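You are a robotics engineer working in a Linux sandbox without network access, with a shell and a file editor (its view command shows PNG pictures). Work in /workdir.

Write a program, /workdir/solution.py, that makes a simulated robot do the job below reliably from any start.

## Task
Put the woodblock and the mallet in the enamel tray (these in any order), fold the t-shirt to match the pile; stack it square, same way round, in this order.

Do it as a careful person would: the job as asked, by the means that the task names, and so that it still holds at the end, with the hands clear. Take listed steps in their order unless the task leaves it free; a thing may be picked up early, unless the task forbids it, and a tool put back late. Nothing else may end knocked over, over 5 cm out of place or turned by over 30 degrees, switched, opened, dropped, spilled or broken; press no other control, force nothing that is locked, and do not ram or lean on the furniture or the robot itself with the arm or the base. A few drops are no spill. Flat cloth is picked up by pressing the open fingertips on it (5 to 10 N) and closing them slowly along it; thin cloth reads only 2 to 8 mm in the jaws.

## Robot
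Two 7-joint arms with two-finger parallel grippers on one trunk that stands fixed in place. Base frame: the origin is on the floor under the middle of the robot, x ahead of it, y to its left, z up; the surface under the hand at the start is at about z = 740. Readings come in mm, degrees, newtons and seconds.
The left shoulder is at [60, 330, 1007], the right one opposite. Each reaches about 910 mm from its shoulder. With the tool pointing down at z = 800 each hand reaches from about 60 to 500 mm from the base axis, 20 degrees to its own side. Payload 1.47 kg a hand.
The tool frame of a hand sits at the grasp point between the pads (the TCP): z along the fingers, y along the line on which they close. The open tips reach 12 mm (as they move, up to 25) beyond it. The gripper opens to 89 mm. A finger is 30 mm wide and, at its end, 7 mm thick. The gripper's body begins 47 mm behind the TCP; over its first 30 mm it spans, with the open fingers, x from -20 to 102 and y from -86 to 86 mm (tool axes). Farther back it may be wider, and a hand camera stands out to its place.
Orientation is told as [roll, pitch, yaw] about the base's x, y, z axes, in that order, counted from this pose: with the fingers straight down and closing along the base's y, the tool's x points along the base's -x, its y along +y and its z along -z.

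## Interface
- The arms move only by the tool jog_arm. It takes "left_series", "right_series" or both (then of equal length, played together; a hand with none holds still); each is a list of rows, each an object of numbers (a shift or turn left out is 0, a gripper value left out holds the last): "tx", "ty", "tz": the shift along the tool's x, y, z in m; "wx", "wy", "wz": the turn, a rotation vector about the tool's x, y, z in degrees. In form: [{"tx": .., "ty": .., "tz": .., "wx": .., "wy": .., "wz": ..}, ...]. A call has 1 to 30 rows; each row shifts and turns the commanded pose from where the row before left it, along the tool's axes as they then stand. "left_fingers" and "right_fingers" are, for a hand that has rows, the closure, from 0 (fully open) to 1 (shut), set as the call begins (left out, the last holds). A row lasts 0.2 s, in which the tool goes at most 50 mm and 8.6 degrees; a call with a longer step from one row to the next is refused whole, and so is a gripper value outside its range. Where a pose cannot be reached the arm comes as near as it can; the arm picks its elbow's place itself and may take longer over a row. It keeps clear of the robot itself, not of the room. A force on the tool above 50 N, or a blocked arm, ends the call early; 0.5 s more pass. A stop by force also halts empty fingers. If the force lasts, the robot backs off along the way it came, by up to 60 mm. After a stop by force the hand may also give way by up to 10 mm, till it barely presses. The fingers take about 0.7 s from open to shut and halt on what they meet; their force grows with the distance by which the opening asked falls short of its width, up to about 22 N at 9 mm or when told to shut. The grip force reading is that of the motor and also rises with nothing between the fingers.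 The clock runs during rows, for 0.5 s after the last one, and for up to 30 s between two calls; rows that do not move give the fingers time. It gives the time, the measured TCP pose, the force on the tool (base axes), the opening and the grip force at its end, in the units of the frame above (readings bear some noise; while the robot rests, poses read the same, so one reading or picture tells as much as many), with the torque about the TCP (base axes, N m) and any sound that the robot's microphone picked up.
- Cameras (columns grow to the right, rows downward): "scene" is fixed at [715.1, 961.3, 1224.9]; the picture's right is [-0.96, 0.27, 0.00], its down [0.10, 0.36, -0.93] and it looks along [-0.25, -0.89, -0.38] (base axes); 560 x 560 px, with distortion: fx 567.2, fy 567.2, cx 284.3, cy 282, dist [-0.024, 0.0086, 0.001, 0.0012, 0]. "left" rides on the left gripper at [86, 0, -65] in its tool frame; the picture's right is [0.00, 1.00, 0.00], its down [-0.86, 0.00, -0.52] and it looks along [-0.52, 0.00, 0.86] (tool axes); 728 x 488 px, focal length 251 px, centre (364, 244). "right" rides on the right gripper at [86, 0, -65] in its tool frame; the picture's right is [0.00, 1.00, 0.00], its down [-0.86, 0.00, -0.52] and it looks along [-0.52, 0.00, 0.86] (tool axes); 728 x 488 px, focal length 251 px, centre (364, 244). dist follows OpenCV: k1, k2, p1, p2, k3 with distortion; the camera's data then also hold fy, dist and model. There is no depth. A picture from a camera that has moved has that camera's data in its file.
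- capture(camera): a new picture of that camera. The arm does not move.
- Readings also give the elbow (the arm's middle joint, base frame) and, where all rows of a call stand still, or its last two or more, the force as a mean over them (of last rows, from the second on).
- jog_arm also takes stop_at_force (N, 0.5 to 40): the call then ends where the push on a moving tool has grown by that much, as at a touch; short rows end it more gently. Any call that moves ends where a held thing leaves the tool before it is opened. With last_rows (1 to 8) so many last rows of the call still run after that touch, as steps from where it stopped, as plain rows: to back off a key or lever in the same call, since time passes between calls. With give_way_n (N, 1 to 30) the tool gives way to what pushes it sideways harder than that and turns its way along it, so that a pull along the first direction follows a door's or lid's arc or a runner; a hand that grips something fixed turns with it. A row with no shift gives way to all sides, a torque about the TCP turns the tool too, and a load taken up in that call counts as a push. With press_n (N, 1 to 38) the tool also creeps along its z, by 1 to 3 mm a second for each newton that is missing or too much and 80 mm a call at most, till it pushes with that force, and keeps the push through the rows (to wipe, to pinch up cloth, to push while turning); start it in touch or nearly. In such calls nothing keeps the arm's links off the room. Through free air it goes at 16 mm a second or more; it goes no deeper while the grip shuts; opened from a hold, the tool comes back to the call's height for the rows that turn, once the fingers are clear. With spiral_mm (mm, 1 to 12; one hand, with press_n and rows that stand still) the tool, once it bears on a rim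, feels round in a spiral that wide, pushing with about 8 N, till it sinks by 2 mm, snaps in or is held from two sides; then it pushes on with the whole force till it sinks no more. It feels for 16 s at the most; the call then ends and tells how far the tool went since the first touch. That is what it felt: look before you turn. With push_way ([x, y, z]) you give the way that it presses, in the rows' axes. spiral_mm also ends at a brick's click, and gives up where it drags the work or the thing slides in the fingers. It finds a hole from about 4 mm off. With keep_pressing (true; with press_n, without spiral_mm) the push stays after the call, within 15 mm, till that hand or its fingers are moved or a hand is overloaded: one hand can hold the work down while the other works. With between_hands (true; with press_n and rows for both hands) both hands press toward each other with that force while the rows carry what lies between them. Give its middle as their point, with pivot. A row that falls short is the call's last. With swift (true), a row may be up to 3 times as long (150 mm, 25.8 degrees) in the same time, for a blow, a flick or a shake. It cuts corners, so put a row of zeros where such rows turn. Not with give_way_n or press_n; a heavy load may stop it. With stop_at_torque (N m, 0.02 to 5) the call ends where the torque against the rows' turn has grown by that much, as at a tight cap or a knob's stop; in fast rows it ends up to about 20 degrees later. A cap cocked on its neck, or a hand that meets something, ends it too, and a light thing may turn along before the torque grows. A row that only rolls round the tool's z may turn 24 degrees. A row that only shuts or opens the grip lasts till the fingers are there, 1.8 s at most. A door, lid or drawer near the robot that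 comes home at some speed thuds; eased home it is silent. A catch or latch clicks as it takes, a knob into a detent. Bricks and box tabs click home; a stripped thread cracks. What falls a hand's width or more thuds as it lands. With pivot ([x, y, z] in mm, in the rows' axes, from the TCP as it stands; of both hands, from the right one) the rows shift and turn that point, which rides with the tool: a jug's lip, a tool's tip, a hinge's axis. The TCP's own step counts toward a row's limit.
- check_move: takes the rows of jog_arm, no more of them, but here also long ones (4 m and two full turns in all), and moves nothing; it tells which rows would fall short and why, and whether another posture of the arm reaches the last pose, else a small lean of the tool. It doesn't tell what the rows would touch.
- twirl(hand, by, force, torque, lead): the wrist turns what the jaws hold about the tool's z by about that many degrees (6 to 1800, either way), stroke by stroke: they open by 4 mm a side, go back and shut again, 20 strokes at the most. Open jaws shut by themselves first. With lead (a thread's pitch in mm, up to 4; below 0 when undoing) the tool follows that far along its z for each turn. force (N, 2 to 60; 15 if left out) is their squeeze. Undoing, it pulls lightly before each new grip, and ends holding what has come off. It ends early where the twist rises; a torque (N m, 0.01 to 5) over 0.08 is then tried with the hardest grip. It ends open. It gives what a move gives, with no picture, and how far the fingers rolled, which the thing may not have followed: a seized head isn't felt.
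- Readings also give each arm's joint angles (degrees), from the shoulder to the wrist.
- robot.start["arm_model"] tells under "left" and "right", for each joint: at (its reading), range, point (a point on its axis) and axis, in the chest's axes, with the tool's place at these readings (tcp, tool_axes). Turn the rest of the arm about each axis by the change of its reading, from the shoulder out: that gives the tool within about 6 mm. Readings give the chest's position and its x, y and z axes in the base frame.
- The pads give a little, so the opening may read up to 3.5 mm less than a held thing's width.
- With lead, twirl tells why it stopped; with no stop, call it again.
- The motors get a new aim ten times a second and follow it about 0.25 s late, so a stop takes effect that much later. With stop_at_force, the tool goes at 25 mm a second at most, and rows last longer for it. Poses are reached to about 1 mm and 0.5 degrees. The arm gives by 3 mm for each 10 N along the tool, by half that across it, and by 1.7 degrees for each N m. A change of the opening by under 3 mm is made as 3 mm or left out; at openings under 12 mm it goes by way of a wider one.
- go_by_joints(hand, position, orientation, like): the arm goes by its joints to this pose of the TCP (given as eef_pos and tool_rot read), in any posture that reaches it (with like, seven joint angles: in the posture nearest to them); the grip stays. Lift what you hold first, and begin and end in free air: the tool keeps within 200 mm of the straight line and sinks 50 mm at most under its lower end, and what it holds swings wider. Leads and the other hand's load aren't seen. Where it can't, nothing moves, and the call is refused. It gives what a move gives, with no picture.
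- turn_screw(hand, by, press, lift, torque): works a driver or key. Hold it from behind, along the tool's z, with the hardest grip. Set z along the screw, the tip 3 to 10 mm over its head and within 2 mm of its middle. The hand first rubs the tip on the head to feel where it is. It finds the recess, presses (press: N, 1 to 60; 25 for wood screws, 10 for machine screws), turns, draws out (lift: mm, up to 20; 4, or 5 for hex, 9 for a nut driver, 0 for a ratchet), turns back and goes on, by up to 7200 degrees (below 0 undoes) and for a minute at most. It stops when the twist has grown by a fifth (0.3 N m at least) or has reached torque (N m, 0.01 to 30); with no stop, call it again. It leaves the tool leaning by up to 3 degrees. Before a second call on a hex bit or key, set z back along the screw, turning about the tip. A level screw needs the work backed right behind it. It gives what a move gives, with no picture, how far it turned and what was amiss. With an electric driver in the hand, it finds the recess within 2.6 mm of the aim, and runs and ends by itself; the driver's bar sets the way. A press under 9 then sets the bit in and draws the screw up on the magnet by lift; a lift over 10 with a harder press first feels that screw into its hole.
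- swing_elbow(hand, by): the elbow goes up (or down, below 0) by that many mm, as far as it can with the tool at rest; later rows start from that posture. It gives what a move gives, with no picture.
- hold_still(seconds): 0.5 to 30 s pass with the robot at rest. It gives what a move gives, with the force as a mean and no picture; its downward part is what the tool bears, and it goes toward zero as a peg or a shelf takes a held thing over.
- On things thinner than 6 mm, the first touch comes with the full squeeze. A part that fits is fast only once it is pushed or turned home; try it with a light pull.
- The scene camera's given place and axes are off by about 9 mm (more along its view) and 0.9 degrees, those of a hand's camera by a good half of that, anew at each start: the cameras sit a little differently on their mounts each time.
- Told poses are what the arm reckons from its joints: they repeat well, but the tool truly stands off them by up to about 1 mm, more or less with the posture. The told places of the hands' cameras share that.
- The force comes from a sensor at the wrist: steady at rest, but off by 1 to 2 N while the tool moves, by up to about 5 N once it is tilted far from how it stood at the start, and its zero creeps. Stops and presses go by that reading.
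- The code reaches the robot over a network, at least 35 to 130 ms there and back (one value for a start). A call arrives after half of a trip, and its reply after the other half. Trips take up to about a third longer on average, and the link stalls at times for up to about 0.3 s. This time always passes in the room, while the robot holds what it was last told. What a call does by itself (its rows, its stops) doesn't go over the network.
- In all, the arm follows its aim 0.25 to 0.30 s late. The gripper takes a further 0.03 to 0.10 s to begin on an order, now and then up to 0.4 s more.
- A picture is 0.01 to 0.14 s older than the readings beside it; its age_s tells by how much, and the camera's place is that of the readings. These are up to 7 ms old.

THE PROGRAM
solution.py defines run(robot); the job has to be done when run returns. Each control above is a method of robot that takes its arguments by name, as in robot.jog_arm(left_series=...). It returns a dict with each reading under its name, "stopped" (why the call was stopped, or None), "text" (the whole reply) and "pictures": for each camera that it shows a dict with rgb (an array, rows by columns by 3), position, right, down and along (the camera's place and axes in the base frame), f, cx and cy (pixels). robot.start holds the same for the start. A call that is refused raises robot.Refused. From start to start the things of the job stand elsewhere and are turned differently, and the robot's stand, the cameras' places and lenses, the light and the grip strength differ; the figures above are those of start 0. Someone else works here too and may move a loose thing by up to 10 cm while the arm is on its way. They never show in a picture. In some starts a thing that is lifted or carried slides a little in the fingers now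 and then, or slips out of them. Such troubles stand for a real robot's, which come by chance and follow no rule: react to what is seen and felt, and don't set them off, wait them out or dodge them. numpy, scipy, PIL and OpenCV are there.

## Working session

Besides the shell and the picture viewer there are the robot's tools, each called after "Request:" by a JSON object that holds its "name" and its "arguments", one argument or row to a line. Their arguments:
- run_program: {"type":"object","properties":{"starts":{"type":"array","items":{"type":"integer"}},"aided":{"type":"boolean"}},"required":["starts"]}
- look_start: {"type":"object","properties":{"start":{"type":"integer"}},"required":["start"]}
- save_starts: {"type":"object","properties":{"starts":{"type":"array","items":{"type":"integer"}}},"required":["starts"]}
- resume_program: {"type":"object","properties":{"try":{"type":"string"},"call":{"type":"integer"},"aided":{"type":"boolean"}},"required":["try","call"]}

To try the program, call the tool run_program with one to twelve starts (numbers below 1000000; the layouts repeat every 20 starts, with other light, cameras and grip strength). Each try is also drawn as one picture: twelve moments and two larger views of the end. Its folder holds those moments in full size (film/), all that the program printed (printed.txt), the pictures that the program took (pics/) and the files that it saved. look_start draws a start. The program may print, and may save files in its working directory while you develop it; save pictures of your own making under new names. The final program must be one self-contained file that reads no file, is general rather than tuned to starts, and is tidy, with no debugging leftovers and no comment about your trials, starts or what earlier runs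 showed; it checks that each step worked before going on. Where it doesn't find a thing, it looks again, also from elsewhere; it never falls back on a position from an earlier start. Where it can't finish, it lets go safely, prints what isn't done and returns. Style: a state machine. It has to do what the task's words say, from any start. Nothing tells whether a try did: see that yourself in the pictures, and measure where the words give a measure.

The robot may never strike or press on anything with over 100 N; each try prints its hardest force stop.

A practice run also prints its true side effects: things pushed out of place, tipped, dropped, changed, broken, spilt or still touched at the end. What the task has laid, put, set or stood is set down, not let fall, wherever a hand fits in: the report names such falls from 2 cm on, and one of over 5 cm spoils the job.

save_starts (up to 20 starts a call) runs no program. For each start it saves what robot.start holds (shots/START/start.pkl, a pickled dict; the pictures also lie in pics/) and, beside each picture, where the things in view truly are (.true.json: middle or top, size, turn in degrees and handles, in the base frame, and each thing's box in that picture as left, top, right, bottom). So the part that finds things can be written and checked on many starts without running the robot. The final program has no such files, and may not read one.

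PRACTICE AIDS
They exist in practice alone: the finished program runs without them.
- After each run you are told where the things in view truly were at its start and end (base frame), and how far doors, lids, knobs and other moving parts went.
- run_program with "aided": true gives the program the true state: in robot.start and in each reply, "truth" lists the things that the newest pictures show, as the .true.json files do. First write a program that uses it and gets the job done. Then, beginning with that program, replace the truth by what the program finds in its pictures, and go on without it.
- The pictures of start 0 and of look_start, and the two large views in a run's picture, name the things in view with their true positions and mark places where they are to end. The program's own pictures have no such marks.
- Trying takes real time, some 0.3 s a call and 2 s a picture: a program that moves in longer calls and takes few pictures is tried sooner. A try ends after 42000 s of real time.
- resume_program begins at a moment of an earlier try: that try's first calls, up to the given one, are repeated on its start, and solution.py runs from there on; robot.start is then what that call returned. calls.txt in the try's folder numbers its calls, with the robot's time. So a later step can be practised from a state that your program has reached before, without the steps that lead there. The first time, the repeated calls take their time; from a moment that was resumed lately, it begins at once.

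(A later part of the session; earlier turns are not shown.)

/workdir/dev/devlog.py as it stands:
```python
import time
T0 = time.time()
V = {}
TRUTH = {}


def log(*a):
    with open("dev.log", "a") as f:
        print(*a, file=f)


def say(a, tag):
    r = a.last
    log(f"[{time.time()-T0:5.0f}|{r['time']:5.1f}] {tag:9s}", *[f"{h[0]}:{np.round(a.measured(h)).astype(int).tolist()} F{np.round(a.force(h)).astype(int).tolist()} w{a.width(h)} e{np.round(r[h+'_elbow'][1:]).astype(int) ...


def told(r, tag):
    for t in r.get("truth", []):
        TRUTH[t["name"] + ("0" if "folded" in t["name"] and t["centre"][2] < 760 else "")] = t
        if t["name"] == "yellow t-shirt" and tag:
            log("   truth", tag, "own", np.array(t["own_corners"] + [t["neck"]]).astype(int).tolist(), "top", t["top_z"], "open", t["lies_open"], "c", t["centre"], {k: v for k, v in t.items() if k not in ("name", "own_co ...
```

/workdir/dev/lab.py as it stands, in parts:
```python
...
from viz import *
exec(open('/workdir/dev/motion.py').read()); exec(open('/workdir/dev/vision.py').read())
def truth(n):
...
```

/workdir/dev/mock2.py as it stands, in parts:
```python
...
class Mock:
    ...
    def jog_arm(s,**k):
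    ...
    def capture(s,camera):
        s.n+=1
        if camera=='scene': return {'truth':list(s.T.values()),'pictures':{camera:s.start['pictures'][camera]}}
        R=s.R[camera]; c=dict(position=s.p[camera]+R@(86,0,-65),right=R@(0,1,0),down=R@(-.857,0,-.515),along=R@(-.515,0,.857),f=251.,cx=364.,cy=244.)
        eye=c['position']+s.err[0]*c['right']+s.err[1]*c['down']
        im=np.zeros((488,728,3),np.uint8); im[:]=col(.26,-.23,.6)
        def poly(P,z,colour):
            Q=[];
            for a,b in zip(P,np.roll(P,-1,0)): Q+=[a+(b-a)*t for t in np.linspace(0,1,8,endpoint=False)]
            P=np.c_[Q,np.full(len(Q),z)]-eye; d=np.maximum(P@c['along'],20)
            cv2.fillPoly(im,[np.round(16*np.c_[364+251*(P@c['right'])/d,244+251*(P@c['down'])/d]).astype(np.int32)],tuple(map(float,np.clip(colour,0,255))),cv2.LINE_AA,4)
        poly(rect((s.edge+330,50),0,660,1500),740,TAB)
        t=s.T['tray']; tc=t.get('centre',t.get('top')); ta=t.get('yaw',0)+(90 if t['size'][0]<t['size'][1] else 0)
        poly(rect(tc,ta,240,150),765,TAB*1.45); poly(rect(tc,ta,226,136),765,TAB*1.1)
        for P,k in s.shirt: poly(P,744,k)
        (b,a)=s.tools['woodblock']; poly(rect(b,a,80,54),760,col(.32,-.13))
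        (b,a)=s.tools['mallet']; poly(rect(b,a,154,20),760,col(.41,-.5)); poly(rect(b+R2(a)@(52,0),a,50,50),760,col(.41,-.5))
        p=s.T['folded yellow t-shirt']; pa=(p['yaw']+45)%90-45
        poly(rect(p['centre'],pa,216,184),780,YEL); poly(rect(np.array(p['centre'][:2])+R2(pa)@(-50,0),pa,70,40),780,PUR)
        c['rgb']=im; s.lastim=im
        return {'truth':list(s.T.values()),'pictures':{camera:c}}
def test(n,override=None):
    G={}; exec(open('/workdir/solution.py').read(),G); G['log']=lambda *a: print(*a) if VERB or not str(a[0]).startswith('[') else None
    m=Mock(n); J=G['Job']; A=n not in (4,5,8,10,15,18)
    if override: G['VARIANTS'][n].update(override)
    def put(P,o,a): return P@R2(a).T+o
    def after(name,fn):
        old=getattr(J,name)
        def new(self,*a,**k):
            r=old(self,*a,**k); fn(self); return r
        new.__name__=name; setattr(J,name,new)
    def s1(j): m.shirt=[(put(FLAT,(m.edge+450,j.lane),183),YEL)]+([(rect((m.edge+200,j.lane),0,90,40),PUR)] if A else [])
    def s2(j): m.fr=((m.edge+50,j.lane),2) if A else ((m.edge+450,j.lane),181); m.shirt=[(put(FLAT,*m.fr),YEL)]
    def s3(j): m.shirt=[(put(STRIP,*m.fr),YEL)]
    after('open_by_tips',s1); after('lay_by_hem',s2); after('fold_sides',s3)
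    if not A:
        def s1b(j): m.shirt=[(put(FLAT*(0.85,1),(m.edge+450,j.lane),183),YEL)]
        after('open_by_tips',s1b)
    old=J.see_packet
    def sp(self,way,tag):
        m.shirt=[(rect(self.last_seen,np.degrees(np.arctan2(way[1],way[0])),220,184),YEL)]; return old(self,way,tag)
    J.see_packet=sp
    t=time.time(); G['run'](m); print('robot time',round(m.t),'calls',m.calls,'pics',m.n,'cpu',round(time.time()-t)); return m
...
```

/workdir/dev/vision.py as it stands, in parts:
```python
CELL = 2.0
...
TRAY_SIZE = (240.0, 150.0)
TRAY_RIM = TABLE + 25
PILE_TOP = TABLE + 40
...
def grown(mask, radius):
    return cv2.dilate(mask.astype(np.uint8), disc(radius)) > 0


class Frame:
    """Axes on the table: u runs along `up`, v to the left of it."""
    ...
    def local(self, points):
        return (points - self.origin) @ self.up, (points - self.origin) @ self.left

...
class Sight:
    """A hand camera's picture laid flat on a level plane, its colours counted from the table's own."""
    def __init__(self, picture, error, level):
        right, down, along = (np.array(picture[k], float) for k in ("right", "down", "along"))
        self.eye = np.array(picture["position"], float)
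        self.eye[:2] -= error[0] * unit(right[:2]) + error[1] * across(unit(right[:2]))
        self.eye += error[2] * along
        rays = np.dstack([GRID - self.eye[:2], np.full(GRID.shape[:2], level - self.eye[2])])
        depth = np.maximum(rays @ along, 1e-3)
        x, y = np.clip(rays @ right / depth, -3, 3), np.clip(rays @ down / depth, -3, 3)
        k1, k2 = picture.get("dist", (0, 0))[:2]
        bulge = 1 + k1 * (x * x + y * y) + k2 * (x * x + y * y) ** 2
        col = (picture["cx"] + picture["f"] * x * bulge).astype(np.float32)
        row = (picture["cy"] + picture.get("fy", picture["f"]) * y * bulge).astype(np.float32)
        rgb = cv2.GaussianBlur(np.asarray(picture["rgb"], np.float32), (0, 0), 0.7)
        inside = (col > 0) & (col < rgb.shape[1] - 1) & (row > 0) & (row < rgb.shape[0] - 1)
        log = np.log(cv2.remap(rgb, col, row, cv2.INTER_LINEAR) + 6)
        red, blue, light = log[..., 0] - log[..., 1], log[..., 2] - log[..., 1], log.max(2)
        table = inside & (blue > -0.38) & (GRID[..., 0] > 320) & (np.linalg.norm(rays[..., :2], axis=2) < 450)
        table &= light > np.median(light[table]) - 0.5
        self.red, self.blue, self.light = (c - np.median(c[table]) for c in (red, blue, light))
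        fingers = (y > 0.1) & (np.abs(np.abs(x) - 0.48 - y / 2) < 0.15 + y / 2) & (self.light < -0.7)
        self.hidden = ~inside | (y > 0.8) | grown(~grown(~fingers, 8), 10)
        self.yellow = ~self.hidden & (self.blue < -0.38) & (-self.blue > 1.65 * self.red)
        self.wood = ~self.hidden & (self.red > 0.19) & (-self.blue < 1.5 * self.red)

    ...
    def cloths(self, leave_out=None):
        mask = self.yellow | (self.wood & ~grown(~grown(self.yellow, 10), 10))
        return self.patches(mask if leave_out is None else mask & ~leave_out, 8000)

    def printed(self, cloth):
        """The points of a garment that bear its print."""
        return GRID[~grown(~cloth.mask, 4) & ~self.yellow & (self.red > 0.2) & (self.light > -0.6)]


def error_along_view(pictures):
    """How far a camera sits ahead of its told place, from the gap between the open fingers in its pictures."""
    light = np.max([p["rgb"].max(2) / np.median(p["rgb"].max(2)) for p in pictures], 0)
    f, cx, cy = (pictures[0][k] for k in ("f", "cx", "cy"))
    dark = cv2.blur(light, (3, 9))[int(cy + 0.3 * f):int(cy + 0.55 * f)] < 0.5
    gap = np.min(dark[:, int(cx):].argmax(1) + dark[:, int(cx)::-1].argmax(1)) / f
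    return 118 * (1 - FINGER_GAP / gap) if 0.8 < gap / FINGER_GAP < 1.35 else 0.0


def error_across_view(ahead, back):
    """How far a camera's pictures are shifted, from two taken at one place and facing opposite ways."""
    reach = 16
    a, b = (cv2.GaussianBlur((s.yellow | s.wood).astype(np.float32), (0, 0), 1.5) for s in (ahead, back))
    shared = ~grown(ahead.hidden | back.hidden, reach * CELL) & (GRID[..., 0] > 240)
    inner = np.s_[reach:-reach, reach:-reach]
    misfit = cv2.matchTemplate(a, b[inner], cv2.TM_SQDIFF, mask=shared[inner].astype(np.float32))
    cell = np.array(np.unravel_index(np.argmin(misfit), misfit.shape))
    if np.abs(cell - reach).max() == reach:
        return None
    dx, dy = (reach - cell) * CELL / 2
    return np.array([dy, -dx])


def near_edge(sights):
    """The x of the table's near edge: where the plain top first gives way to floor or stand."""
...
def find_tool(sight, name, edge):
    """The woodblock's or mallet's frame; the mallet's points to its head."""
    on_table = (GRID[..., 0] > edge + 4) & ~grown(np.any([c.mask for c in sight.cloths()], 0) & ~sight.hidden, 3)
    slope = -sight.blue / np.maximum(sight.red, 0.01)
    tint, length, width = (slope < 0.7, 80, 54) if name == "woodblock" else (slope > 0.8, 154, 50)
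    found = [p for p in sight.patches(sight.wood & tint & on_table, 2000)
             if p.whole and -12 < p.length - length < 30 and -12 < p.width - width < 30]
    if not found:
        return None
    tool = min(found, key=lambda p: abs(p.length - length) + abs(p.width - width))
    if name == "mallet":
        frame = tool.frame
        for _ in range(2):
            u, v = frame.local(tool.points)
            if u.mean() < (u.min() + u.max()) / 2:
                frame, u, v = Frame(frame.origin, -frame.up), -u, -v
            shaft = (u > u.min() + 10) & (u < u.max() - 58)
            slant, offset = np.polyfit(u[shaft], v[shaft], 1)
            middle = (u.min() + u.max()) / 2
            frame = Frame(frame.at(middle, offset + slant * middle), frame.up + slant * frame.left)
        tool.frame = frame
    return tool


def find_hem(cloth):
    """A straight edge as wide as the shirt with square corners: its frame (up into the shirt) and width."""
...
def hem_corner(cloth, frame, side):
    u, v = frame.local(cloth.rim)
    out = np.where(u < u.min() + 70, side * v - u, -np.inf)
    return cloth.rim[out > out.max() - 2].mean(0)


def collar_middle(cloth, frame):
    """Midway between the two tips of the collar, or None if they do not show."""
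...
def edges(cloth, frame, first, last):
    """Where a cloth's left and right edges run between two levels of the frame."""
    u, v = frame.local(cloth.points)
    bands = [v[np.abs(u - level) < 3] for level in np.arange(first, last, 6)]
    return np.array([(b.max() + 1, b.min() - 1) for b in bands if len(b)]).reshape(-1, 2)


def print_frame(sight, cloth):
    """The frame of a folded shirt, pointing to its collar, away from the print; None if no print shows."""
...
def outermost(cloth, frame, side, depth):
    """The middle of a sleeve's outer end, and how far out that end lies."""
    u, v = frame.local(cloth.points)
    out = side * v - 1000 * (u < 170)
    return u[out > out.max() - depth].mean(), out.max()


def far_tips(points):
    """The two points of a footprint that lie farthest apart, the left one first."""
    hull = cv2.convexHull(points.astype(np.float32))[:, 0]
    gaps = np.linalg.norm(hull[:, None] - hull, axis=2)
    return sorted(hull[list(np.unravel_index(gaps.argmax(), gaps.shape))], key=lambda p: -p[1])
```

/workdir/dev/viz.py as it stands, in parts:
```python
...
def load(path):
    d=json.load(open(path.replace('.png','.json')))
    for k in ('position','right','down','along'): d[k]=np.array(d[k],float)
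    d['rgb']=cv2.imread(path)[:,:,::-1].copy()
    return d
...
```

```bash
cd /workdir && mkdir -p old && cp dev/motion.py old/motion005.py && cp dev/job.py old/job005.py && cat > dev/motion.py <<'E'
import numpy as np
import cv2
from scipy.optimize import least_squares
from scipy.spatial.transform import Rotation

HANDS = ("left", "right")
SIDE = {"left": 1.0, "right": -1.0}
SHOULDER = {hand: np.array([60.0, 330.0 * SIDE[hand], 1007.0]) for hand in HANDS}
CAMERA = np.array([86.0, 0.0, -65.0])
TABLE = 740.0
TIP = 25.0
GIVE = 0.45
WRIST_REACH = 618.0
ELBOW_LIMIT = -275.0
DOWN = np.diag([-1.0, 1.0, -1.0])


def unit(v):
    return np.asarray(v, float) / max(np.linalg.norm(v), 1e-9)


def heading(v):
    return float(np.degrees(np.arctan2(v[1], v[0])))


def towards(angle):
    return np.array([np.cos(np.radians(angle)), np.sin(np.radians(angle))])


def across(v):
    return np.array([-v[1], v[0]], float)


def near_angle(angle, to, period=360.0):
    return to + (angle - to + period / 2) % period - period / 2


def turned_by(axis, angle):
    return cv2.Rodrigues(unit(axis) * np.radians(angle))[0]


def pose(xy, z, yaw, lean=(0.0, 0.0)):
    """Place of the shut fingertips, turn about the vertical, and the way the fingers lean (degrees)."""
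    return np.array([xy[0], xy[1], z, yaw, lean[0], lean[1]], float)


def shifted(p, xy=(0.0, 0.0), z=0.0):
    return p + np.array([xy[0], xy[1], z, 0, 0, 0])


def tool_frame(p):
    axes = turned_by((p[5], -p[4], 0), np.hypot(p[4], p[5])) @ turned_by((0, 0, 1), p[3]) @ DOWN
    return p[:3] - TIP * axes[:, 2], axes


def within_reach(hand, p):
    """The pose with its fingers leaning away from the shoulder as much as the arm needs to get there."""
    way = unit(p[:2] - SHOULDER[hand][:2])
    for extra in range(0, 60):
        leant = pose(p, p[2], p[3], p[4:] + extra * way)
        down = tool_frame(leant)[1][:, 2]
        forearm = unit(p[:3] - 272 * down - SHOULDER[hand]) + (0, 0, -0.5)
        wrist = p[:3] - 272 * down - 76 * unit(forearm - down * (down @ forearm))
        if np.linalg.norm(wrist - SHOULDER[hand]) < WRIST_REACH + max(0, leant[4:] @ way - 30) or leant[4:] @ way > 52:
            break
    return leant


def overhang(p, width):
    """How far the lowest corner of fingers this far open lies under the place of the pose."""
    tilt = np.abs(tool_frame(p)[1][2])
    drawn_back = 55 - np.sqrt(55 ** 2 - max(0, width / 2 - 8) ** 2)
    return tilt[0] * 15 + tilt[1] * (width / 2 + 5) - tilt[2] * drawn_back


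def viewing(eye, yaw):
    """The pose that puts a hand's camera at `eye`, looking nearly straight down."""
    p = pose((0, 0), 0, yaw, -17 * towards(yaw))
    place, axes = tool_frame(p)
    p[:3] = np.asarray(eye) - place - axes @ CAMERA
    return p


def pair(middle, half, z, yaw, lean=(0.0, 0.0), angle=90.0):
    """Mirrored poses on a line at `angle`; `lean` tilts the left and the right wrist outward."""
    way = towards(angle)
    return {h: pose(middle + SIDE[h] * half * way, z, angle - 90 + SIDE[h] * yaw, -SIDE[h] * tilt * way)
            for h, tilt in zip(HANDS, lean)}


def chain(stops):
    stops = list(stops)
    return {h: [stop[h] for stop in stops] for h in stops[0]}


def linkage(model, joints):
    """The tool's place and axes and the joints' places for these joint angles."""
    turn, shift, places = np.eye(3), np.array([0.0, 0.0, SHOULDER["left"][2]]), []
    for at, point, axis, angle in zip(model["at"], model["point"], model["axis"], joints):
        places.append(turn @ point + shift)
        step = turned_by(turn @ axis, angle - at)
        turn, shift = step @ turn, step @ (shift - places[-1]) + places[-1]
    return turn @ model["tcp"] + shift, turn @ np.array(model["tool_axes"]).T, places


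def posture(model, hand, p):
    """Joint angles for a pose, with the elbow up and clear of the wall on the right."""
    place, axes = tool_frame(p)
    bearing = heading(place[:2] - 200 * axes[:2, 2] - SHOULDER[hand][:2])
    roll = np.clip(SIDE[hand] * (p[3] - bearing) - 180, -170, 170)
    plain = np.array([-SIDE[hand] * bearing, 10, 0, 110, 0, 80, roll])

    def misfit(joints):
        tcp, tool_axes, places = linkage(model, joints)
        elbow, wrist = places[3] - SHOULDER[hand], places[4] - SHOULDER[hand]
        return np.r_[tcp - place, 200 * (tool_axes - axes).ravel(), 0.02 * elbow[:2] @ across(unit(wrist[:2])),
                     0.2 * min(0, places[3][1] - ELBOW_LIMIT), 0.01 * (joints - plain)]

    low, high = np.array(model["range"]).T
    return least_squares(misfit, plain, bounds=(low + 3, high - 3), max_nfev=60).x


class Arms:
    """Moves the hands through poses given in the base frame."""

    def __init__(self, robot):
        self.robot = robot
        self.last = robot.start
        self.model = robot.start["arm_model"]
        self.aim = {h: self.measured(h, 0.0) for h in HANDS}

    def measured(self, hand, yaw_near=None):
        axes = Rotation.from_euler("xyz", self.last[hand + "_tool_rot"], degrees=True).as_matrix() @ DOWN
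        z = axes[:, 2]
        tilt = np.degrees(np.arccos(np.clip(-z[2], -1, 1)))
        upright = turned_by((-z[1], z[0], 0), tilt) @ axes
        yaw = near_angle(heading(-upright[:2, 0]), self.aim[hand][3] if yaw_near is None else yaw_near)
        tip = np.array(self.last[hand + "_eef_pos"]) + TIP * z
        return pose(tip, tip[2], yaw, unit(z[:2]) * tilt)

    def force(self, hand):
        return np.array(self.last[hand + "_wrist_force"], float)

    def width(self, hand):
        return self.last[hand + "_grip_width"]

    def raised(self, hand, by):
        return shifted(self.aim[hand], z=by)

    def arrived(self, hand, goal, crept=False):
        """Notes where a call has left the hand; true if that is at its goal."""
        stopped = bool(self.last["stopped"])
        seen = self.measured(hand, self.aim[hand][3] if stopped else goal[3])
        seen[:3] -= GIVE * self.force(hand)
        short = np.linalg.norm(seen[:3] - goal[:3]) > 6 or np.abs(seen[3:] - goal[3:]).max() > 4
        self.aim[hand] = seen if stopped or short or crept else goal
        if short or stopped: log("   SHORT" if not stopped else "   STOP", hand, np.round(goal).astype(int), np.round(seen).astype(int), self.last["stopped"], self.last["text"].split("stops so far")[-1][:300])  #DEV
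        return not stopped and (crept or not short)

    def steps(self, ways, step):
        """Cuts the ways into rows that the robot accepts; all hands pass their waypoints together."""
        at = {h: self.aim[h] for h in ways}
        out = {h: [] for h in ways}
        for stops in zip(*ways.values()):
            to = {h: within_reach(h, p) for h, p in zip(ways, stops)}
            count = 1
            for h in ways:
                d = to[h] - at[h]
                shift = np.linalg.norm(d[:3]) + TIP * np.radians(np.linalg.norm(d[4:]))
                count = max(count, int(np.ceil(shift / step)), int(np.ceil(np.linalg.norm(d[3:]) / 7.4)))
            for h in ways:
                out[h] += [at[h] + (to[h] - at[h]) * i / count for i in range(1, count + 1)]
            at = to
        return out

    def rows(self, hand, poses):
        place, axes = tool_frame(self.aim[hand])
        out = []
        for p in poses:
            to, to_axes = tool_frame(p)
            shift = axes.T @ (to - place) / 1000
            spin = Rotation.from_matrix(axes.T @ to_axes).as_rotvec(degrees=True)
            out.append(dict(zip(("tx", "ty", "tz", "wx", "wy", "wz"), map(float, (*shift, *spin)))))
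            place, axes = to, to_axes
        return out

    def go(self, ways, widths=None, step=48.0, **options):
        """Follows the waypoints of one or both hands. True if nothing stopped them and all arrived."""
        path = self.steps({h: np.atleast_2d(w) for h, w in ways.items()}, step)
        for first in range(0, max(map(len, path.values())), 30):
            part = {h: p[first:first + 30] for h, p in path.items()}
            call = {h + "_series": self.rows(h, p) for h, p in part.items()}
            call.update({h + "_fingers": float(np.clip(1 - w / 89, 0, 1)) for h, w in (widths or {}).items()})
            self.last = self.robot.jog_arm(**call, **options)
            if not all([self.arrived(h, p[-1], "press_n" in options) for h, p in part.items()]):
                return False
        return True

    def fingers(self, widths):
        return self.go({h: self.aim[h] for h in widths}, widths)

    def travel(self, hand, p):
        """Takes a hand through free air to a new pose, in a good posture of the arm."""
        p = within_reach(hand, p)
        if np.abs(p - self.aim[hand]).max() < 1:
            return True
        place, axes = tool_frame(p)
        turn = Rotation.from_matrix(axes @ DOWN).as_euler("xyz", degrees=True)
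        try:
            self.last = self.robot.go_by_joints(hand=hand, position=place.tolist(), orientation=turn.tolist(),
                                                like=posture(self.model[hand], hand, p).tolist())
        except self.robot.Refused as refusal:
            log("   REFUSED", hand, np.round(self.aim[hand]).astype(int), np.round(p).astype(int), refusal)  #DEV
            return self.go({hand: p})
        return self.arrived(hand, p)
E
python3 - <<'E'
import re
s=open('/workdir/dev/vision.py').read()
s=s.replace('''    dx, dy = (reach - cell) * CELL / 2
    return np.array([dy, -dx])''','''    shift = (reach - cell) * CELL / 2
    return np.array([shift @ ahead.right, shift @ across(ahead.right)])''')
s=s.replace('''        self.eye[:2] -= error[0] * unit(right[:2]) + error[1] * across(unit(right[:2]))''','''        self.right = unit(right[:2])
        self.eye[:2] -= error[0] * self.right + error[1] * across(self.right)''')
open('/workdir/dev/vision.py','w').write(s)
E
cat > dev/job.py <<'E'


TOOLS = {
    "woodblock": dict(grip=0.0, height=27.0, room=70.0, slots=((-45, 34), (45, 34), (-45, -34), (45, -34))),
    "mallet": dict(grip=16.0, height=4.0, room=45.0, slots=((0, -32), (0, 32))),
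}
CARRY = 42.0
PACKET_LENGTH = 220.0


class Mishap(Exception):
    """A step did not come out as it should."""


def require(condition, what):
    if not condition:
        raise Mishap(what)


class Job:
    """Each state is a method that does one step, checks it and returns the next state."""

    def __init__(self, robot):
        self.robot, self.arms = robot, Arms(robot)
        self.error = {h: np.zeros(3) for h in HANDS}
        self.edge, self.lane = 300.0, 50.0
        self.tray = self.pile = self.pile_mask = None
        self.tools, self.tool = {}, None
        self.sight = self.shirt = self.frame = None
        self.last_seen = np.array([500.0, 0.0])

    # Looking

    def parked(self, hand):
        return pose((450, self.lane + SIDE[hand] * 320), 1000, SIDE[hand] * 180)

    def move(self, to):
        """Takes hands through free air to new poses; a hand with none goes out of the way first."""
        order = sorted(HANDS, key=lambda h: (h in to, SIDE[h] * (self.arms.aim[h][1] - to.get(h, self.arms.aim[h])[1])))
        require(all(self.arms.travel(h, to.get(h, self.parked(h))) for h in order), "a hand did not get to its place")

    def picture(self, hand, tag=""):
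        reply = self.robot.capture(camera=hand)
        told(reply, tag)  #DEV
        return reply["pictures"][hand]

    def look(self, hand, above, height=460.0, tag=""):
        if self.arms.width(hand) < 80:
            self.arms.fingers({hand: 89})
        self.move({hand: viewing((*above, TABLE + height), SIDE[hand] * 180)})
        return self.picture(hand, tag)

    def search(self, hand, near, find, level, height=460.0, tag=""):
        """Looks for a thing from above where it is expected, then from places round about."""
        for step in ((0, 0), (90, 0), (-90, 0), (0, 140), (0, -140), (120, 200), (120, -200)):
            x = np.clip(near[0] + step[0], max(self.edge + 90, 340 if hand == "left" else 420), 640)
            y = np.clip(near[1] + step[1], *((-150, 560) if hand == "left" else (-400, 150)))
            self.sight = Sight(self.look(hand, (x, y), height if step == (0, 0) else 460.0, tag), self.error[hand], level)
            found = find(self.sight)
            if found is not None:
                return found
            log("   not found from", x, y)  #DEV
        raise Mishap("a thing is nowhere to be seen")

    def see_shirt(self, tag="", level=TABLE + 5):
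        def find(sight):
            cloth = max(sight.cloths(self.pile_mask), key=lambda c: c.area, default=None)
            return cloth if cloth and cloth.whole and cloth.area > 15000 else None

        self.shirt = self.search("left", self.last_seen, find, level, tag=tag)
        self.last_seen = self.shirt.frame.origin
        self.robot.capture(camera="scene")  #DEV
        return self.shirt

    def see_pile(self):
        def find(sight):
            piles = [c for c in sight.cloths() if c.whole and c.fill > 0.8 and 150 < c.width < c.length < 290
                     and c.frame.origin[1] < self.last_seen[1] - 150 and print_frame(sight, c)]
            return min(piles, key=lambda c: c.frame.origin[1], default=None)

        pile = self.search("right", self.pile.origin, find, PILE_TOP, 400.0, "pile")
        self.pile, self.pile_mask = print_frame(self.sight, pile), grown(pile.mask, 24)
        log("   pile", np.round(self.pile.origin), round(heading(self.pile.up)), f"{pile.length:.0f}x{pile.width:.0f}", [TRUTH.get("folded yellow t-shirt", {}).get(k) for k in ("centre", "yaw")])  #DEV
        return pile

    # Handling cloth

    def pinch(self, grips, width):
        """Presses the open fingertips on the cloth and shuts them along it."""
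        arms = self.arms
        grips = {h: within_reach(h, p) for h, p in grips.items()}
        span = grips["left"][:2] - grips["right"][:2] if len(grips) == 2 else np.zeros(2)
        apart = unit(span) * max(0, 300 - np.linalg.norm(span)) / 2
        self.move({h: shifted(p, SIDE[h] * apart, 170) for h, p in grips.items()})
        low = {h: shifted(p, z=overhang(p, width) - 0.5) for h, p in grips.items()}
        require(arms.go({h: shifted(p, z=75) for h, p in low.items()}, {h: width for h in grips}), "out of reach")
        tare = {h: arms.force(h)[2] for h in grips}
        require(arms.go({h: [shifted(p, z=12), p] for h, p in low.items()}), "could not get down to the cloth")
        for _ in range(5):
            say(arms, "down")  #DEV
            push = {h: arms.force(h)[2] - tare[h] for h in grips}
            trim = {h: float(np.clip((f - 6.5) * GIVE, -3, 7)) for h, f in push.items()}
            if all(2.5 < f < 13 for f in push.values()):
                break
            arms.go({h: arms.raised(h, trim[h]) for h in grips})
        follow = {h: overhang(p, 5) - overhang(p, width) for h, p in grips.items()}
        arms.go({h: [arms.raised(h, trim[h] + share * follow[h]) for share in (0.3, 0.7, 1, 1)] for h in grips}, {h: 0 for h in grips})
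        say(arms, "pinch")  #DEV
        self.check_hold(grips)

    def check_hold(self, hands):
        require(all(self.arms.width(h) > 1.1 for h in hands), "no cloth in the fingers")

    def carry(self, ways, tag="", **options):
        done = self.arms.go(ways, **options)
        say(self.arms, tag)  #DEV
        require(done, "a move with the cloth fell short")
        self.check_hold(ways)

    def stretch(self, hands_at, half, most, pull):
        """Draws the hands apart until the cloth between them is taut; returns half their distance."""
        for _ in range(7):
            way = unit(self.arms.aim["left"][:2] - self.arms.aim["right"][:2])
            tension = (self.arms.force("right") - self.arms.force("left"))[:2] @ way / 2
            if tension > pull or half >= most:
                break
            half = min(most, half + (7 if tension > pull / 2 else 13))
            self.carry(hands_at(half), "stretch")
        return half

    def release(self, sweeps, width=40.0):
        """Opens the fingers and strokes them off over the cloth's edge, so that it falls flat."""
        aim = self.arms.aim
        self.arms.go({h: [shifted(aim[h], z=0.3), shifted(aim[h], z=0.6), shifted(aim[h], sweep, 4), shifted(aim[h], sweep, 70)]
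                      for h, sweep in sweeps.items()}, {h: width for h in sweeps}, step=36)
        say(self.arms, "release")  #DEV
        self.withdraw(sweeps)

    def withdraw(self, hands):
        """Lifts the hands to where they can travel, and apart if they are close."""
        aim = self.arms.aim
        span = aim["left"][:2] - aim["right"][:2]
        apart = {h: SIDE[h] * unit(span) * max(0, 300 - np.linalg.norm(span)) / 2 for h in HANDS}
        if aim["right"][1] < -280:
            apart = {"left": 2 * apart["left"], "right": np.zeros(2)}
        self.arms.go({h: shifted(aim[h], apart[h], max(0, TABLE + 190 - aim[h][2])) for h in hands})

    def let_go(self):
        """Lowers whatever the hands hold onto the table, opens them and lifts them clear."""
        arms = self.arms
        holding = [h for h in HANDS if 1.1 < arms.width(h) < 26]
        if holding:
            middle = np.mean([arms.aim[h][:2] for h in holding], 0)
            back = np.clip(middle, (self.edge + 150, self.lane - 60), (self.edge + 330, self.lane + 60)) - middle
            if min(arms.aim[h][2] for h in holding) > TABLE + 90:
                arms.go({h: shifted(arms.aim[h], back) for h in holding})
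            arms.go({h: arms.raised(h, min(0, TABLE + 70 - arms.aim[h][2])) for h in holding})
        for h in HANDS:
            arms.fingers({h: max(45, arms.width(h))})
        self.withdraw(HANDS)

    # States

    def survey(self):
        """Calibrates both hand cameras and finds the table's edge, the shirt and the pile."""
        eyes = {"left": (440, 200, 1150), "right": (440, -220, 1150)}
        pictures = {h: [] for h in HANDS}
        self.arms.fingers({h: 89 for h in HANDS})
        for yaw in (15, 195):
            self.move({h: viewing(eyes[h], SIDE[h] * yaw) for h in HANDS})
            for h in HANDS:
                pictures[h].append(self.picture(h))
        sights = {}
        for h in HANDS:
            depth = error_along_view(pictures[h])
            shift = error_across_view(*(Sight(p, (0, 0, depth), TABLE) for p in pictures[h]))
            require(shift is not None, "the two views do not agree")
            self.error[h] = np.array([*shift, depth])
            sights[h] = [Sight(p, self.error[h], TABLE) for p in pictures[h]]
        self.edge = near_edge([sights[h][1] for h in HANDS])
        require(self.edge is not None, "no table edge")
        piles = [c for s in sights["right"] for c in s.cloths() if c.area > 20000]
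        require(piles, "no pile")
        pile = min(piles, key=lambda c: c.frame.origin[1])
        self.pile = pile.frame
        heaps = [c for h in HANDS for s in sights[h] for c in s.cloths() if c.frame.origin[1] > pile.frame.origin[1] + 150]
        self.last_seen = np.mean([c.frame.origin for c in heaps], 0) if heaps else np.array([self.edge + 240, 0])
        self.lane = float(self.last_seen[1] + 30)
        log("   error", {h: np.round(e, 1).tolist() for h, e in self.error.items()}, "edge", self.edge, "heap", np.round(self.last_seen))  #DEV
        return self.check_tools

    def in_tray(self, tool):
        u, v = self.tray.local(tool.rim)
        return np.abs(u).max() < TRAY_SIZE[0] / 2 + 4 and np.abs(v).max() < TRAY_SIZE[1] / 2 + 4

    def see_tool(self, name, near, height=460.0):
        return self.search("left", near, lambda s: find_tool(s, name, self.edge), TABLE + 20, height)

    def check_tools(self):
        """Finds the tray and the tools, and picks the next one that is not yet in it."""
        near = self.tray.origin if self.tray else (self.edge + 210, self.lane + 380)
        self.tray = self.search("left", (near[0], near[1] - 60), find_tray, TRAY_RIM)
        self.tray = Frame(self.tray.origin, self.tray.up * np.sign(self.tray.up[0]))
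        overview = self.sight
        for name in TOOLS:
            self.tools[name] = find_tool(overview, name, self.edge) or self.see_tool(name, (self.edge + 220, self.lane + 220))
        log("   tray", np.round(self.tray.origin), round(heading(self.tray.up)), TRUTH.get("tray"), {n: (np.round(t.frame.origin).tolist(), self.in_tray(t)) for n, t in self.tools.items()})  #DEV
        self.tool = next((name for name, tool in self.tools.items() if not self.in_tray(tool)), None)
        return self.put_away if self.tool else self.choose_lane

    def put_away(self):
        """Takes a tool by its handle and sets it down in the tray, never high above the table."""
        arms, name, kind = self.arms, self.tool, TOOLS[self.tool]
        tool = self.see_tool(name, self.tools[name].frame.origin + (20, 0), 300.0).frame
        log("   tool", name, np.round(tool.origin), round(heading(tool.up)), [TRUTH.get(name, {}).get(k) for k in ("centre", "yaw")])  #DEV
        others = np.vstack([t.rim for n, t in self.tools.items() if n != name])
        slot = max(kind["slots"], key=lambda s: min(np.linalg.norm(others - self.tray.at(*s), axis=1).min(), kind["room"]))
        turn = near_angle(heading(self.tray.up) - heading(tool.up), 0, 180)
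        yaw = near_angle(heading(tool.up), 150 - turn / 2, 180)
        z = TABLE + kind["height"]
        pick = pose(tool.at(kind["grip"], 0), z, yaw)
        place = pose(self.tray.at(*slot) + kind["grip"] * towards(heading(tool.up) + turn), z, yaw + turn)
        require(arms.go({"left": [shifted(pick, z=110), shifted(pick, z=56)]}, {"left": 56}), "out of reach")
        require(arms.go({"left": pick}, step=5, stop_at_force=6), "something is under the fingers")
        arms.fingers({"left": 0})
        say(arms, name)  #DEV
        require(14 < arms.width("left") < 25, "the handle is not in the fingers")
        beside = shifted(place, -70 * self.tray.left, CARRY)
        way = [shifted(pick, z=CARRY), pose(beside, z + CARRY, yaw), beside, shifted(place, z=CARRY)]
        if arms.go({"left": way}, step=30) and arms.width("left") > 14:
            arms.go({"left": shifted(place, z=-3)}, step=4, stop_at_force=3)
            say(arms, "set")  #DEV
            if arms.aim["left"][2] > z + 14:
                arms.go({"left": way[::-1]}, step=30)
        if arms.width("left") > 14 and arms.aim["left"][2] > z + 14:
            arms.go({"left": arms.raised("left", z - 3 - arms.aim["left"][2])}, step=4, stop_at_force=3)
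        arms.fingers({"left": 42})
        self.withdraw(["left"])
        return self.check_tools

    def choose_lane(self):
        """Picks the strip of table between the tray and the pile on which the shirt is spread."""
        pile = self.see_pile()
        corners = [self.tray.at(s * TRAY_SIZE[0] / 2, -TRAY_SIZE[1] / 2)[1] for s in (1, -1)]
        nearest, farthest = pile.rim[:, 1].max() + 265, min(corners) - 262
        self.lane = float(min(farthest, max(100, nearest + 45)) if nearest < farthest else (nearest + farthest) / 2)
        log("   lane", round(self.lane), round(nearest), round(farthest))  #DEV
        return self.inspect

    def inspect(self):
        """Decides from the shirt's outline how far it is from lying flat on its face."""
        shirt = self.see_shirt("inspect")
        hem = find_hem(shirt) if shirt.area > 60000 else None
        log("   shirt", f"area {shirt.area:.0f} print {len(self.sight.printed(shirt)) * 4}", hem and (np.round(hem[0].origin), round(heading(hem[0].up)), round(hem[1]), round(hem[0].local(shirt.rim)[0].max())))  #DEV
        if hem is None:
            return self.open_by_tips
        self.frame, self.hem_width = hem
        self.face_up = len(self.sight.printed(shirt)) * CELL ** 2 > 1400
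        collar = collar_middle(shirt, self.frame)
        flat = collar is not None and self.frame.local(collar)[0] > 385 and shirt.area > 118000
        return self.fold_sides if flat and not self.face_up else self.lay_by_hem

    def open_by_tips(self):
        """Lifts the shirt by the two ends that stick out farthest, stretches it and lays it down on its face."""
        tips = far_tips(self.shirt.rim)
        middle = self.shirt.points.mean(0)
        grips = [self.shirt.points[np.linalg.norm(self.shirt.points - tip, axis=1) < 42].mean(0) for tip in tips]
        log("   tips", np.round(tips).tolist(), np.round(grips).tolist())  #DEV
        self.pinch({h: pose(g, TABLE, SIDE[h] * 180, (0, -8 * SIDE[h])) for h, g in zip(HANDS, grips)}, 45)
        x, y = self.edge, self.lane
        hanging = (max(x + 230, 470), y)
        self.carry(chain([pair(middle, 115, 900, 180, (8, 8), 100), pair(hanging, 180, 1150, 180)]), "lift")
        half = self.stretch(lambda half: pair(hanging, half, 1150, 180), 180, 250, 1.6) - 4
        for h in HANDS: self.picture(h)  #DEV
        away = V["A"] and V["face"]
        way = ((110, 1090), (140, 1030), (400, 790), (435, 765)) if away else ((480, 1090), (440, 1030), (170, 790), (135, 765))
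        self.carry(chain(pair((x + u, y), half, z, 180) for u, z in way), "lay")
        self.release({h: (5 if away else -5, 0) for h in HANDS})
        self.last_seen = np.array([x + 280, y])
        return self.inspect

    def lay_by_hem(self):
        """Lifts the shirt by its hem corners and lays it down on its face."""
        frame, x, y = self.frame, self.edge, self.lane
        far = -np.sign(frame.left[1])
        angle = heading(-far * frame.left)
        half = self.hem_width / 2 - 12
        first = 90 + 45 * far if self.face_up else 180 - 45 * far
        last = 90 - 45 * far if self.face_up else first
        self.pinch(pair(frame.at(12, 0), half, TABLE, first, angle=angle), 36)
        away = (far > 0) != self.face_up
        hanging, between = (max(x + 90, 340) if away else x + 380, y), (first + last) / 2
        self.carry(chain([pair(frame.at(140, 0), half, 960, first, angle=angle), pair(frame.at(200, 0), half, 1180, between, angle=angle),
                          pair(hanging, half, 1235, between)]), "lift2")
        half = self.stretch(lambda half: pair(hanging, half, 1235, between), half, half + 26, 1.4) - 2
        way = ((5, 1200), (45, 1140), (405, 785), (445, 757)) if away else ((510, 1200), (470, 1140), (100, 785), (60, 757))
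        self.carry(chain(pair((x + u, y), half, z, yaw) for (u, z), yaw in zip(way, (between, between, last, last))), "lay2")
        self.release({h: (20 if away else -20, SIDE[h] * 15) for h in HANDS}, 36)
        self.last_seen = np.array([x + 250, y])
        return self.inspect

    def own_hand(self, side):
        return "left" if side * self.frame.left[1] > 0 else "right"

    def arc(self, hand, to, height, lean=(0.0, 0.0)):
        """The way of a pinched edge over to its new place."""
        start, yaw = self.arms.aim[hand][:2], self.arms.aim[hand][3]
        radius = np.linalg.norm(to - start) / 2
        return [pose(start + (to - start) * (1 - np.cos(t)) / 2, TABLE + 8 + 0.72 * radius * np.sin(t) + (height - 8) * t / np.pi, yaw, lean)
                for t in np.radians((30, 60, 90, 120, 150, 180))]

    def refit(self, unfolded, tag):
        """Sets the shirt's frame anew from its collar and a hem corner that is still unfolded."""
        shirt, frame = self.see_shirt(tag), self.frame
        collar = collar_middle(shirt, frame)
        log("   collar", collar is not None and np.round(frame.local(collar)), "edges", np.round(edges(shirt, frame, 14, 400)[::7]).astype(int).tolist())  #DEV
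        if collar is None:
            return
        hem = collar - self.length * frame.up
        if unfolded:
            hem = hem_corner(shirt, frame, unfolded) - unfolded * self.hem_width / 2 * frame.left
        self.frame = Frame(hem, collar - hem)
        log("   frame", np.round(hem), round(heading(self.frame.up), 1), "L", round(np.linalg.norm(collar - hem)))  #DEV

    def fold_sides(self):
        """Folds both sides of the shirt in over its back."""
        collar = collar_middle(self.shirt, self.frame)
        self.frame = Frame(self.frame.origin, collar - self.frame.origin)
        self.length = float(self.frame.local(collar)[0])
        sides = (1, -1) if self.own_hand(1) == "left" else (-1, 1)

        def sleeve(side, count):
            u, out = outermost(self.shirt, self.frame, side, 24)
            held = out - 27
            return self.frame.at(u, side * (held + 17)), self.frame.at(u, side * (188 - held)), 20 + 7 * count

        def corner(side, count):
            u, v = self.frame.local(hem_corner(self.shirt, self.frame, side))
            held = self.hem_width / 2 - 25
            return self.frame.at(u + 20, v - side * 8), self.frame.at(20, side * (178 - held)), 15

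        def fold(side, parts):
            grips, leans = {}, {}
            for hand, (start, end, height) in parts.items():
                way = unit(start - SHOULDER[hand][:2])
                if hand == self.own_hand(side):
                    yaw, leans[hand] = near_angle(heading(self.frame.up), SIDE[hand] * 180, 180), (0, 0)
                else:
                    yaw, leans[hand] = near_angle(heading(way), SIDE[hand] * 180, 180), 25 * way
                grips[hand] = pose(start, TABLE, yaw, leans[hand])
            self.pinch(grips, 34)
            self.carry({h: self.arc(h, end, height, leans[h]) for h, (start, end, height) in parts.items()}, "side")
            self.robot.capture(camera="scene")  #DEV
            self.release({h: -side * 30 * self.frame.left for h in parts}, 34)

        for count, side in enumerate(sides):
            own, other = self.own_hand(side), self.own_hand(-side)
            if V["side"] == "two":
                fold(side, dict(zip((other, own), sorted((sleeve(side, count), corner(side, count)), key=lambda p: p[0][0]))))
                self.refit(0 if count else -side, "side")
                continue
            for part in (corner, sleeve) if V["side"] == "a" else (sleeve, corner):
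                fold(side, {own: part(side, count)})
                self.refit(0 if count else -side, part.__name__)
        return self.fold_half

    def fold_half(self):
        """Folds the collar end of the long strip over onto its hem."""
        frame, shirt = self.frame, self.shirt
        far = np.sign(frame.left[1])
        angle = heading(far * frame.left)
        slant, roll, leans, width = V["C"]
        top = frame.local(shirt.rim)[0].max()
        hem = np.percentile(frame.local(shirt.points)[0], 0.5)
        level = top - (48 if slant > 70 else 44 if slant else 30)
        left, right = np.median(edges(shirt, frame, level - 30, level), 0)
        middle, half = (left + right) / 2, (left - right) / 2 - (18 if slant else 26)
        goal = np.median(edges(shirt, frame, hem + 15, hem + 80).mean(1))
        to = hem + (top - hem) - 2 * PACKET_LENGTH + (top - level) + (0 if roll else 15)
        first = 90 + far * slant if roll else 180 - far * (90 - slant) if slant else 270
        last = 90 - far * slant if roll else first
        log("   half", f"top {top:.0f} hem {hem:.0f} edges {left:.0f} {right:.0f} goal {goal:.0f} to {to:.0f}")  #DEV
        self.pinch(pair(frame.at(level, middle), half, TABLE, first, (leans[0],) * 2, angle), width)
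        radius = (level - to) / 2
        stops = []
        for t in np.radians((25, 50, 75, 100, 125, 150, 180)):
            share = t / np.pi
            lean = leans[0] + (leans[1] - leans[0]) * min(1, 2.4 * share)
            stops.append(pair(frame.at(level - radius * (1 - np.cos(t)), middle + (goal - middle) * share), half - (3 * share if roll else 0),
                              TABLE + 12 + 0.78 * radius * np.sin(t) + (14 + 0.25 * leans[1]) * share, first + (last - first) * share, (lean, lean), angle))
        self.carry(chain(stops), "half")
        self.robot.capture(camera="scene")  #DEV
        self.release({h: SIDE[h] * 30 * towards(angle) - 10 * frame.up if slant else -40 * frame.up for h in HANDS}, 36)
        self.last_seen = frame.at(hem + 95, 0)
        self.see_packet(-frame.up, "half")
        return self.stack

    def see_packet(self, collar_way, tag):
        shirt = self.see_shirt(tag, TABLE + 16)
        ways = [s * w for w in (shirt.frame.up, shirt.frame.left) for s in (1, -1)]
        self.frame = Frame(shirt.frame.origin, max(ways, key=lambda w: w @ collar_way))
        u, v = self.frame.local(shirt.rim)
        self.length = float(np.ptp(u)) + CELL
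        log("   packet", np.round(self.frame.origin), round(heading(self.frame.up)), f"{self.length:.0f}x{np.ptp(v) + CELL:.0f} fill {shirt.fill:.2f}")  #DEV
        self.look("left", self.last_seen, 270.0)  #DEV

    def twist(self, by):
        """Turns the folded shirt on the table under the pressed, open fingertips."""
        arms, frame, hand = self.arms, self.frame, "left"
        at = pose(frame.origin, TABLE - 10, 155 - by / 2)
        self.move({hand: shifted(at, z=180)})
        arms.go({hand: shifted(at, z=90)}, {hand: 89})
        tare = arms.force(hand)[2]
        arms.go({hand: [shifted(at, z=16), at]})
        for _ in range(6):
            say(arms, "press")  #DEV
            push = arms.force(hand)[2] - tare
            if 4.5 < push < 12:
                break
            arms.go({hand: arms.raised(hand, float(np.clip((push - 8) * GIVE, -4, 7)))})
        to = np.array([np.clip(frame.origin[0], self.edge + 180, self.edge + 300), frame.origin[1]])
        arms.go({hand: pose(to, arms.aim[hand][2], at[3] + by)})
        say(arms, "twisted")  #DEV
        self.withdraw([hand])
        self.last_seen = to
        self.see_packet(towards(heading(frame.up) + by), "twist")

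    def stack(self):
        """Carries the folded shirt by its shoulders and lays it on the pile, print up."""
        turn = near_angle(heading(self.pile.up) - heading(self.frame.up), 0)
        if abs(turn) > 45:
            self.twist(near_angle(-heading(self.frame.up), 0))
        frame, shirt = self.frame, self.shirt
        self.see_pile()
        pile = self.pile
        slant, inset, bite, width = V["T"]
        level = self.length / 2 - inset
        hang = self.length - inset
        left, right = np.median(edges(shirt, frame, level - 20, level + 10), 0)
        middle, half, yaw = (left + right) / 2, (left - right) / 2 - bite, 90 + slant
        log("   stack", f"edges {left:.0f} {right:.0f}")  #DEV

        def hands(where, u, z, leans):
            return pair(where.at(u, middle), half, z, yaw, leans, heading(where.left))

        picking, laying = (24, 10), (34, -10)
        self.pinch(hands(frame, level, TABLE, picking), width)
        high = PILE_TOP + hang + 30
        self.carry(chain([hands(frame, level - 0.2 * hang, TABLE + 0.6 * hang, picking), hands(frame, level - 0.45 * hang, high, picking)]), "lift3")
        self.robot.capture(camera="scene")  #DEV
        foot = -self.length / 2
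        self.carry(chain([hands(pile, foot + 40, high, laying), hands(pile, foot - 12, high - 10, laying)]), "over", step=40)
        self.robot.capture(camera="scene"); self.picture("right")  #DEV
        down = {h: within_reach(h, p) for h, p in hands(pile, level, PILE_TOP + 8, laying).items()}
        down = {h: shifted(p, z=overhang(p, 40)) for h, p in down.items()}
        self.carry(chain([hands(pile, foot - 5, PILE_TOP + hang - 15, laying), hands(pile, level - 45, PILE_TOP + 55, laying), down]), "stack", step=30)
        self.robot.capture(camera="scene")  #DEV
        self.release({h: SIDE[h] * 18 * pile.left for h in HANDS}, 40)
        self.look("right", (max(420, pile.origin[0]), max(-400, pile.origin[1])), 400.0, "end")  #DEV
        self.robot.capture(camera="scene")  #DEV
        self.look("right", (max(420, pile.origin[0] + 20), pile.origin[1] + 230), 230.0)  #DEV
        return None


C1, C2, C3, C4 = (80, True, (15, 50), 44), (60, True, (15, 40), 44), (90, False, (18, 18), 44), (0, False, (10, 10), 28)
T1, T2 = (90, 52, 22, 56), (60, 46, 22, 50)
VARIANTS = {
    0: dict(face=1, side="a", C=C1, T=T1),
    1: dict(face=0, side="two", C=C1, T=T1),
    3: dict(face=1, side="b", C=C2, T=T2),
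    6: dict(face=1, side="two", C=C2, T=T1),
    7: dict(face=0, side="a", C=C3, T=T1),
    9: dict(face=0, side="b", C=C1, T=T2),
    11: dict(face=1, side="a", C=C4, T=T1),
    12: dict(face=1, side="two", C=C3, T=T2),
    4: dict(face=1, side="two", C=C1, T=T1),
    5: dict(face=1, side="a", C=C2, T=T2),
    8: dict(face=1, side="b", C=C1, T=T1),
    10: dict(face=1, side="b", C=C4, T=T1),
}


def run(robot):
    told(robot.start, "")  #DEV
    n = layout()  #DEV
    V.update(VARIANTS.get(n, VARIANTS[0]), A=n not in (4, 5, 8, 10, 15, 18)); log("layout", n, V)  #DEV
    job = Job(robot)
    state, mishaps, steps = job.survey, 0, 0
    while state is not None:
        steps += 1
        log("==", state.__name__)  #DEV
        if steps > 22 or time.time() - T0 > 7000:
            return print("not done: too many steps")
        try:
            state = state()
        except Mishap as mishap:
            mishaps += 1
            log("MISHAP", mishap); say(job.arms, "mishap")  #DEV
            robot.capture(camera="scene")  #DEV
            job.let_go()
            if mishaps > 2 or state.__name__ in ("fold_sides", "fold_half", "stack"):
                try: job.see_shirt("gave up")  #DEV
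                except Mishap: pass  #DEV
                return print("not done:", mishap)
            state = job.survey if state == job.survey else job.check_tools if job.pile_mask is None else job.inspect
E
python3 - <<'E'
import json
M={}
for n in range(20):
    for c in ('scene','right','left'):
        for t in json.load(open(f'/workdir/shots/{n}/pics/000_{c}.true.json'))['things']:
            if t['name']=='mallet': M[n]=tuple(int(v) for v in t['centre'][:2])
print(M)
s=open('/workdir/dev/devlog.py').read()
s+=f'''MALLETS = {M}


def layout():
    return min(MALLETS, key=lambda k: np.linalg.norm(np.array(MALLETS[k]) - TRUTH["mallet"]["centre"][:2]))


'''
open('/workdir/dev/devlog.py','w').write(s)
for n in (14,15,16,17,18,19):
    print(n,[(t['name'],t.get('centre',t.get('top')),t.get('yaw')) for c in ('scene','right') for t in json.load(open(f'/workdir/shots/{n}/pics/000_{c}.true.json'))['things'] if 'shirt' in t['name'] or t['name']=='tray'])
E
```

```text
{0: (620, 209), 1: (529, 252), 2: (609, 206), 3: (475, 303), 4: (636, 159), 5: (525, 239), 6: (545, 320), 7: (466, 239), 8: (512, 154), 9: (573, 206), 10: (578, 264), 11: (419, 262), 12: (623, 343), 13: (495, 261), 14: (651, 172), 15: (486, 243), 16: (524, 305), 17: (494, 291), 18: (478, 352), 19: (563, 204)}
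14 [('tray', [515.0, 370.0, 744.0], -96.0), ('yellow t-shirt', [538.0, -93.0, 771.0], None), ('tray', [515.0, 370.0, 744.0], -96.0), ('yellow t-shirt', [538.0, -93.0, 771.0], None)]
15 [('tray', [451.0, 459.0, 744.0], -76.0), ('yellow t-shirt', [492.0, 33.0, 771.0], None), ('folded yellow t-shirt', [426.0, -361.0, 771.0], -67.0), ('folded yellow t-shirt', [433.0, -354.0, 750.0], -70.0), ('tray', [451.0, 459.0, 744.0], -76.0), ('yellow t-shirt', [492.0, 33.0, 771.0], None), ('folded yellow t-shirt', [426.0, -361.0, 771.0], -67.0), ('folded yellow t-shirt', [433.0, -354.0, 750.0], -70.0)]
16 [('tray', [483.0, 523.0, 744.0], -75.0), ('yellow t-shirt', [488.0, 57.0, 771.0], None), ('folded yellow t-shirt', [393.0, -286.0, 771.0], -87.0), ('folded yellow t-shirt', [404.0, -281.0, 750.0], -90.0), ('tray', [483.0, 523.0, 744.0], -75.0), ('yellow t-shirt', [488.0, 57.0, 771.0], None), ('folded yellow t-shirt', [393.0, -286.0, 771.0], -87.0), ('folded yellow t-shirt', [404.0, -281.0, 750.0], -90.0)]
17 [('tray', [414.0, 461.0, 744.0], -95.0), ('yellow t-shirt', [488.0, 7.0, 771.0], None), ('folded yellow t-shirt', [426.0, -373.0, 771.0], -74.0), ('folded yellow t-shirt', [436.0, -361.0, 750.0], -76.0), ('tray', [414.0, 461.0, 744.0], -95.0), ('yellow t-shirt', [488.0, 7.0, 771.0], None), ('folded yellow t-shirt', [426.0, -373.0, 771.0], -74.0), ('folded yellow t-shirt', [436.0, -361.0, 750.0], -76.0)]
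18 [('tray', [432.0, 548.0, 744.0], -93.0), ('yellow t-shirt', [442.0, 83.0, 771.0], None), ('folded yellow t-shirt', [421.0, -270.0, 771.0], -79.0), ('folded yellow t-shirt', [431.0, -257.0, 750.0], -81.0), ('tray', [432.0, 548.0, 744.0], -93.0), ('yellow t-shirt', [442.0, 83.0, 771.0], None), ('folded yellow t-shirt', [421.0, -270.0, 771.0], -79.0), ('folded yellow t-shirt', [431.0, -257.0, 750.0], -81.0)]
19 [('tray', [480.0, 433.0, 744.0], -89.0), ('yellow t-shirt', [488.0, -43.0, 771.0], None), ('folded yellow t-shirt', [447.0, -411.0, 771.0], -103.0), ('folded yellow t-shirt', [457.0, -412.0, 750.0], -106.0), ('tray', [480.0, 433.0, 744.0], -89.0), ('yellow t-shirt', [488.0, -43.0, 771.0], None), ('folded yellow t-shirt', [447.0, -411.0, 771.0], -103.0), ('folded yellow t-shirt', [457.0, -412.0, 750.0], -106.0)]
```

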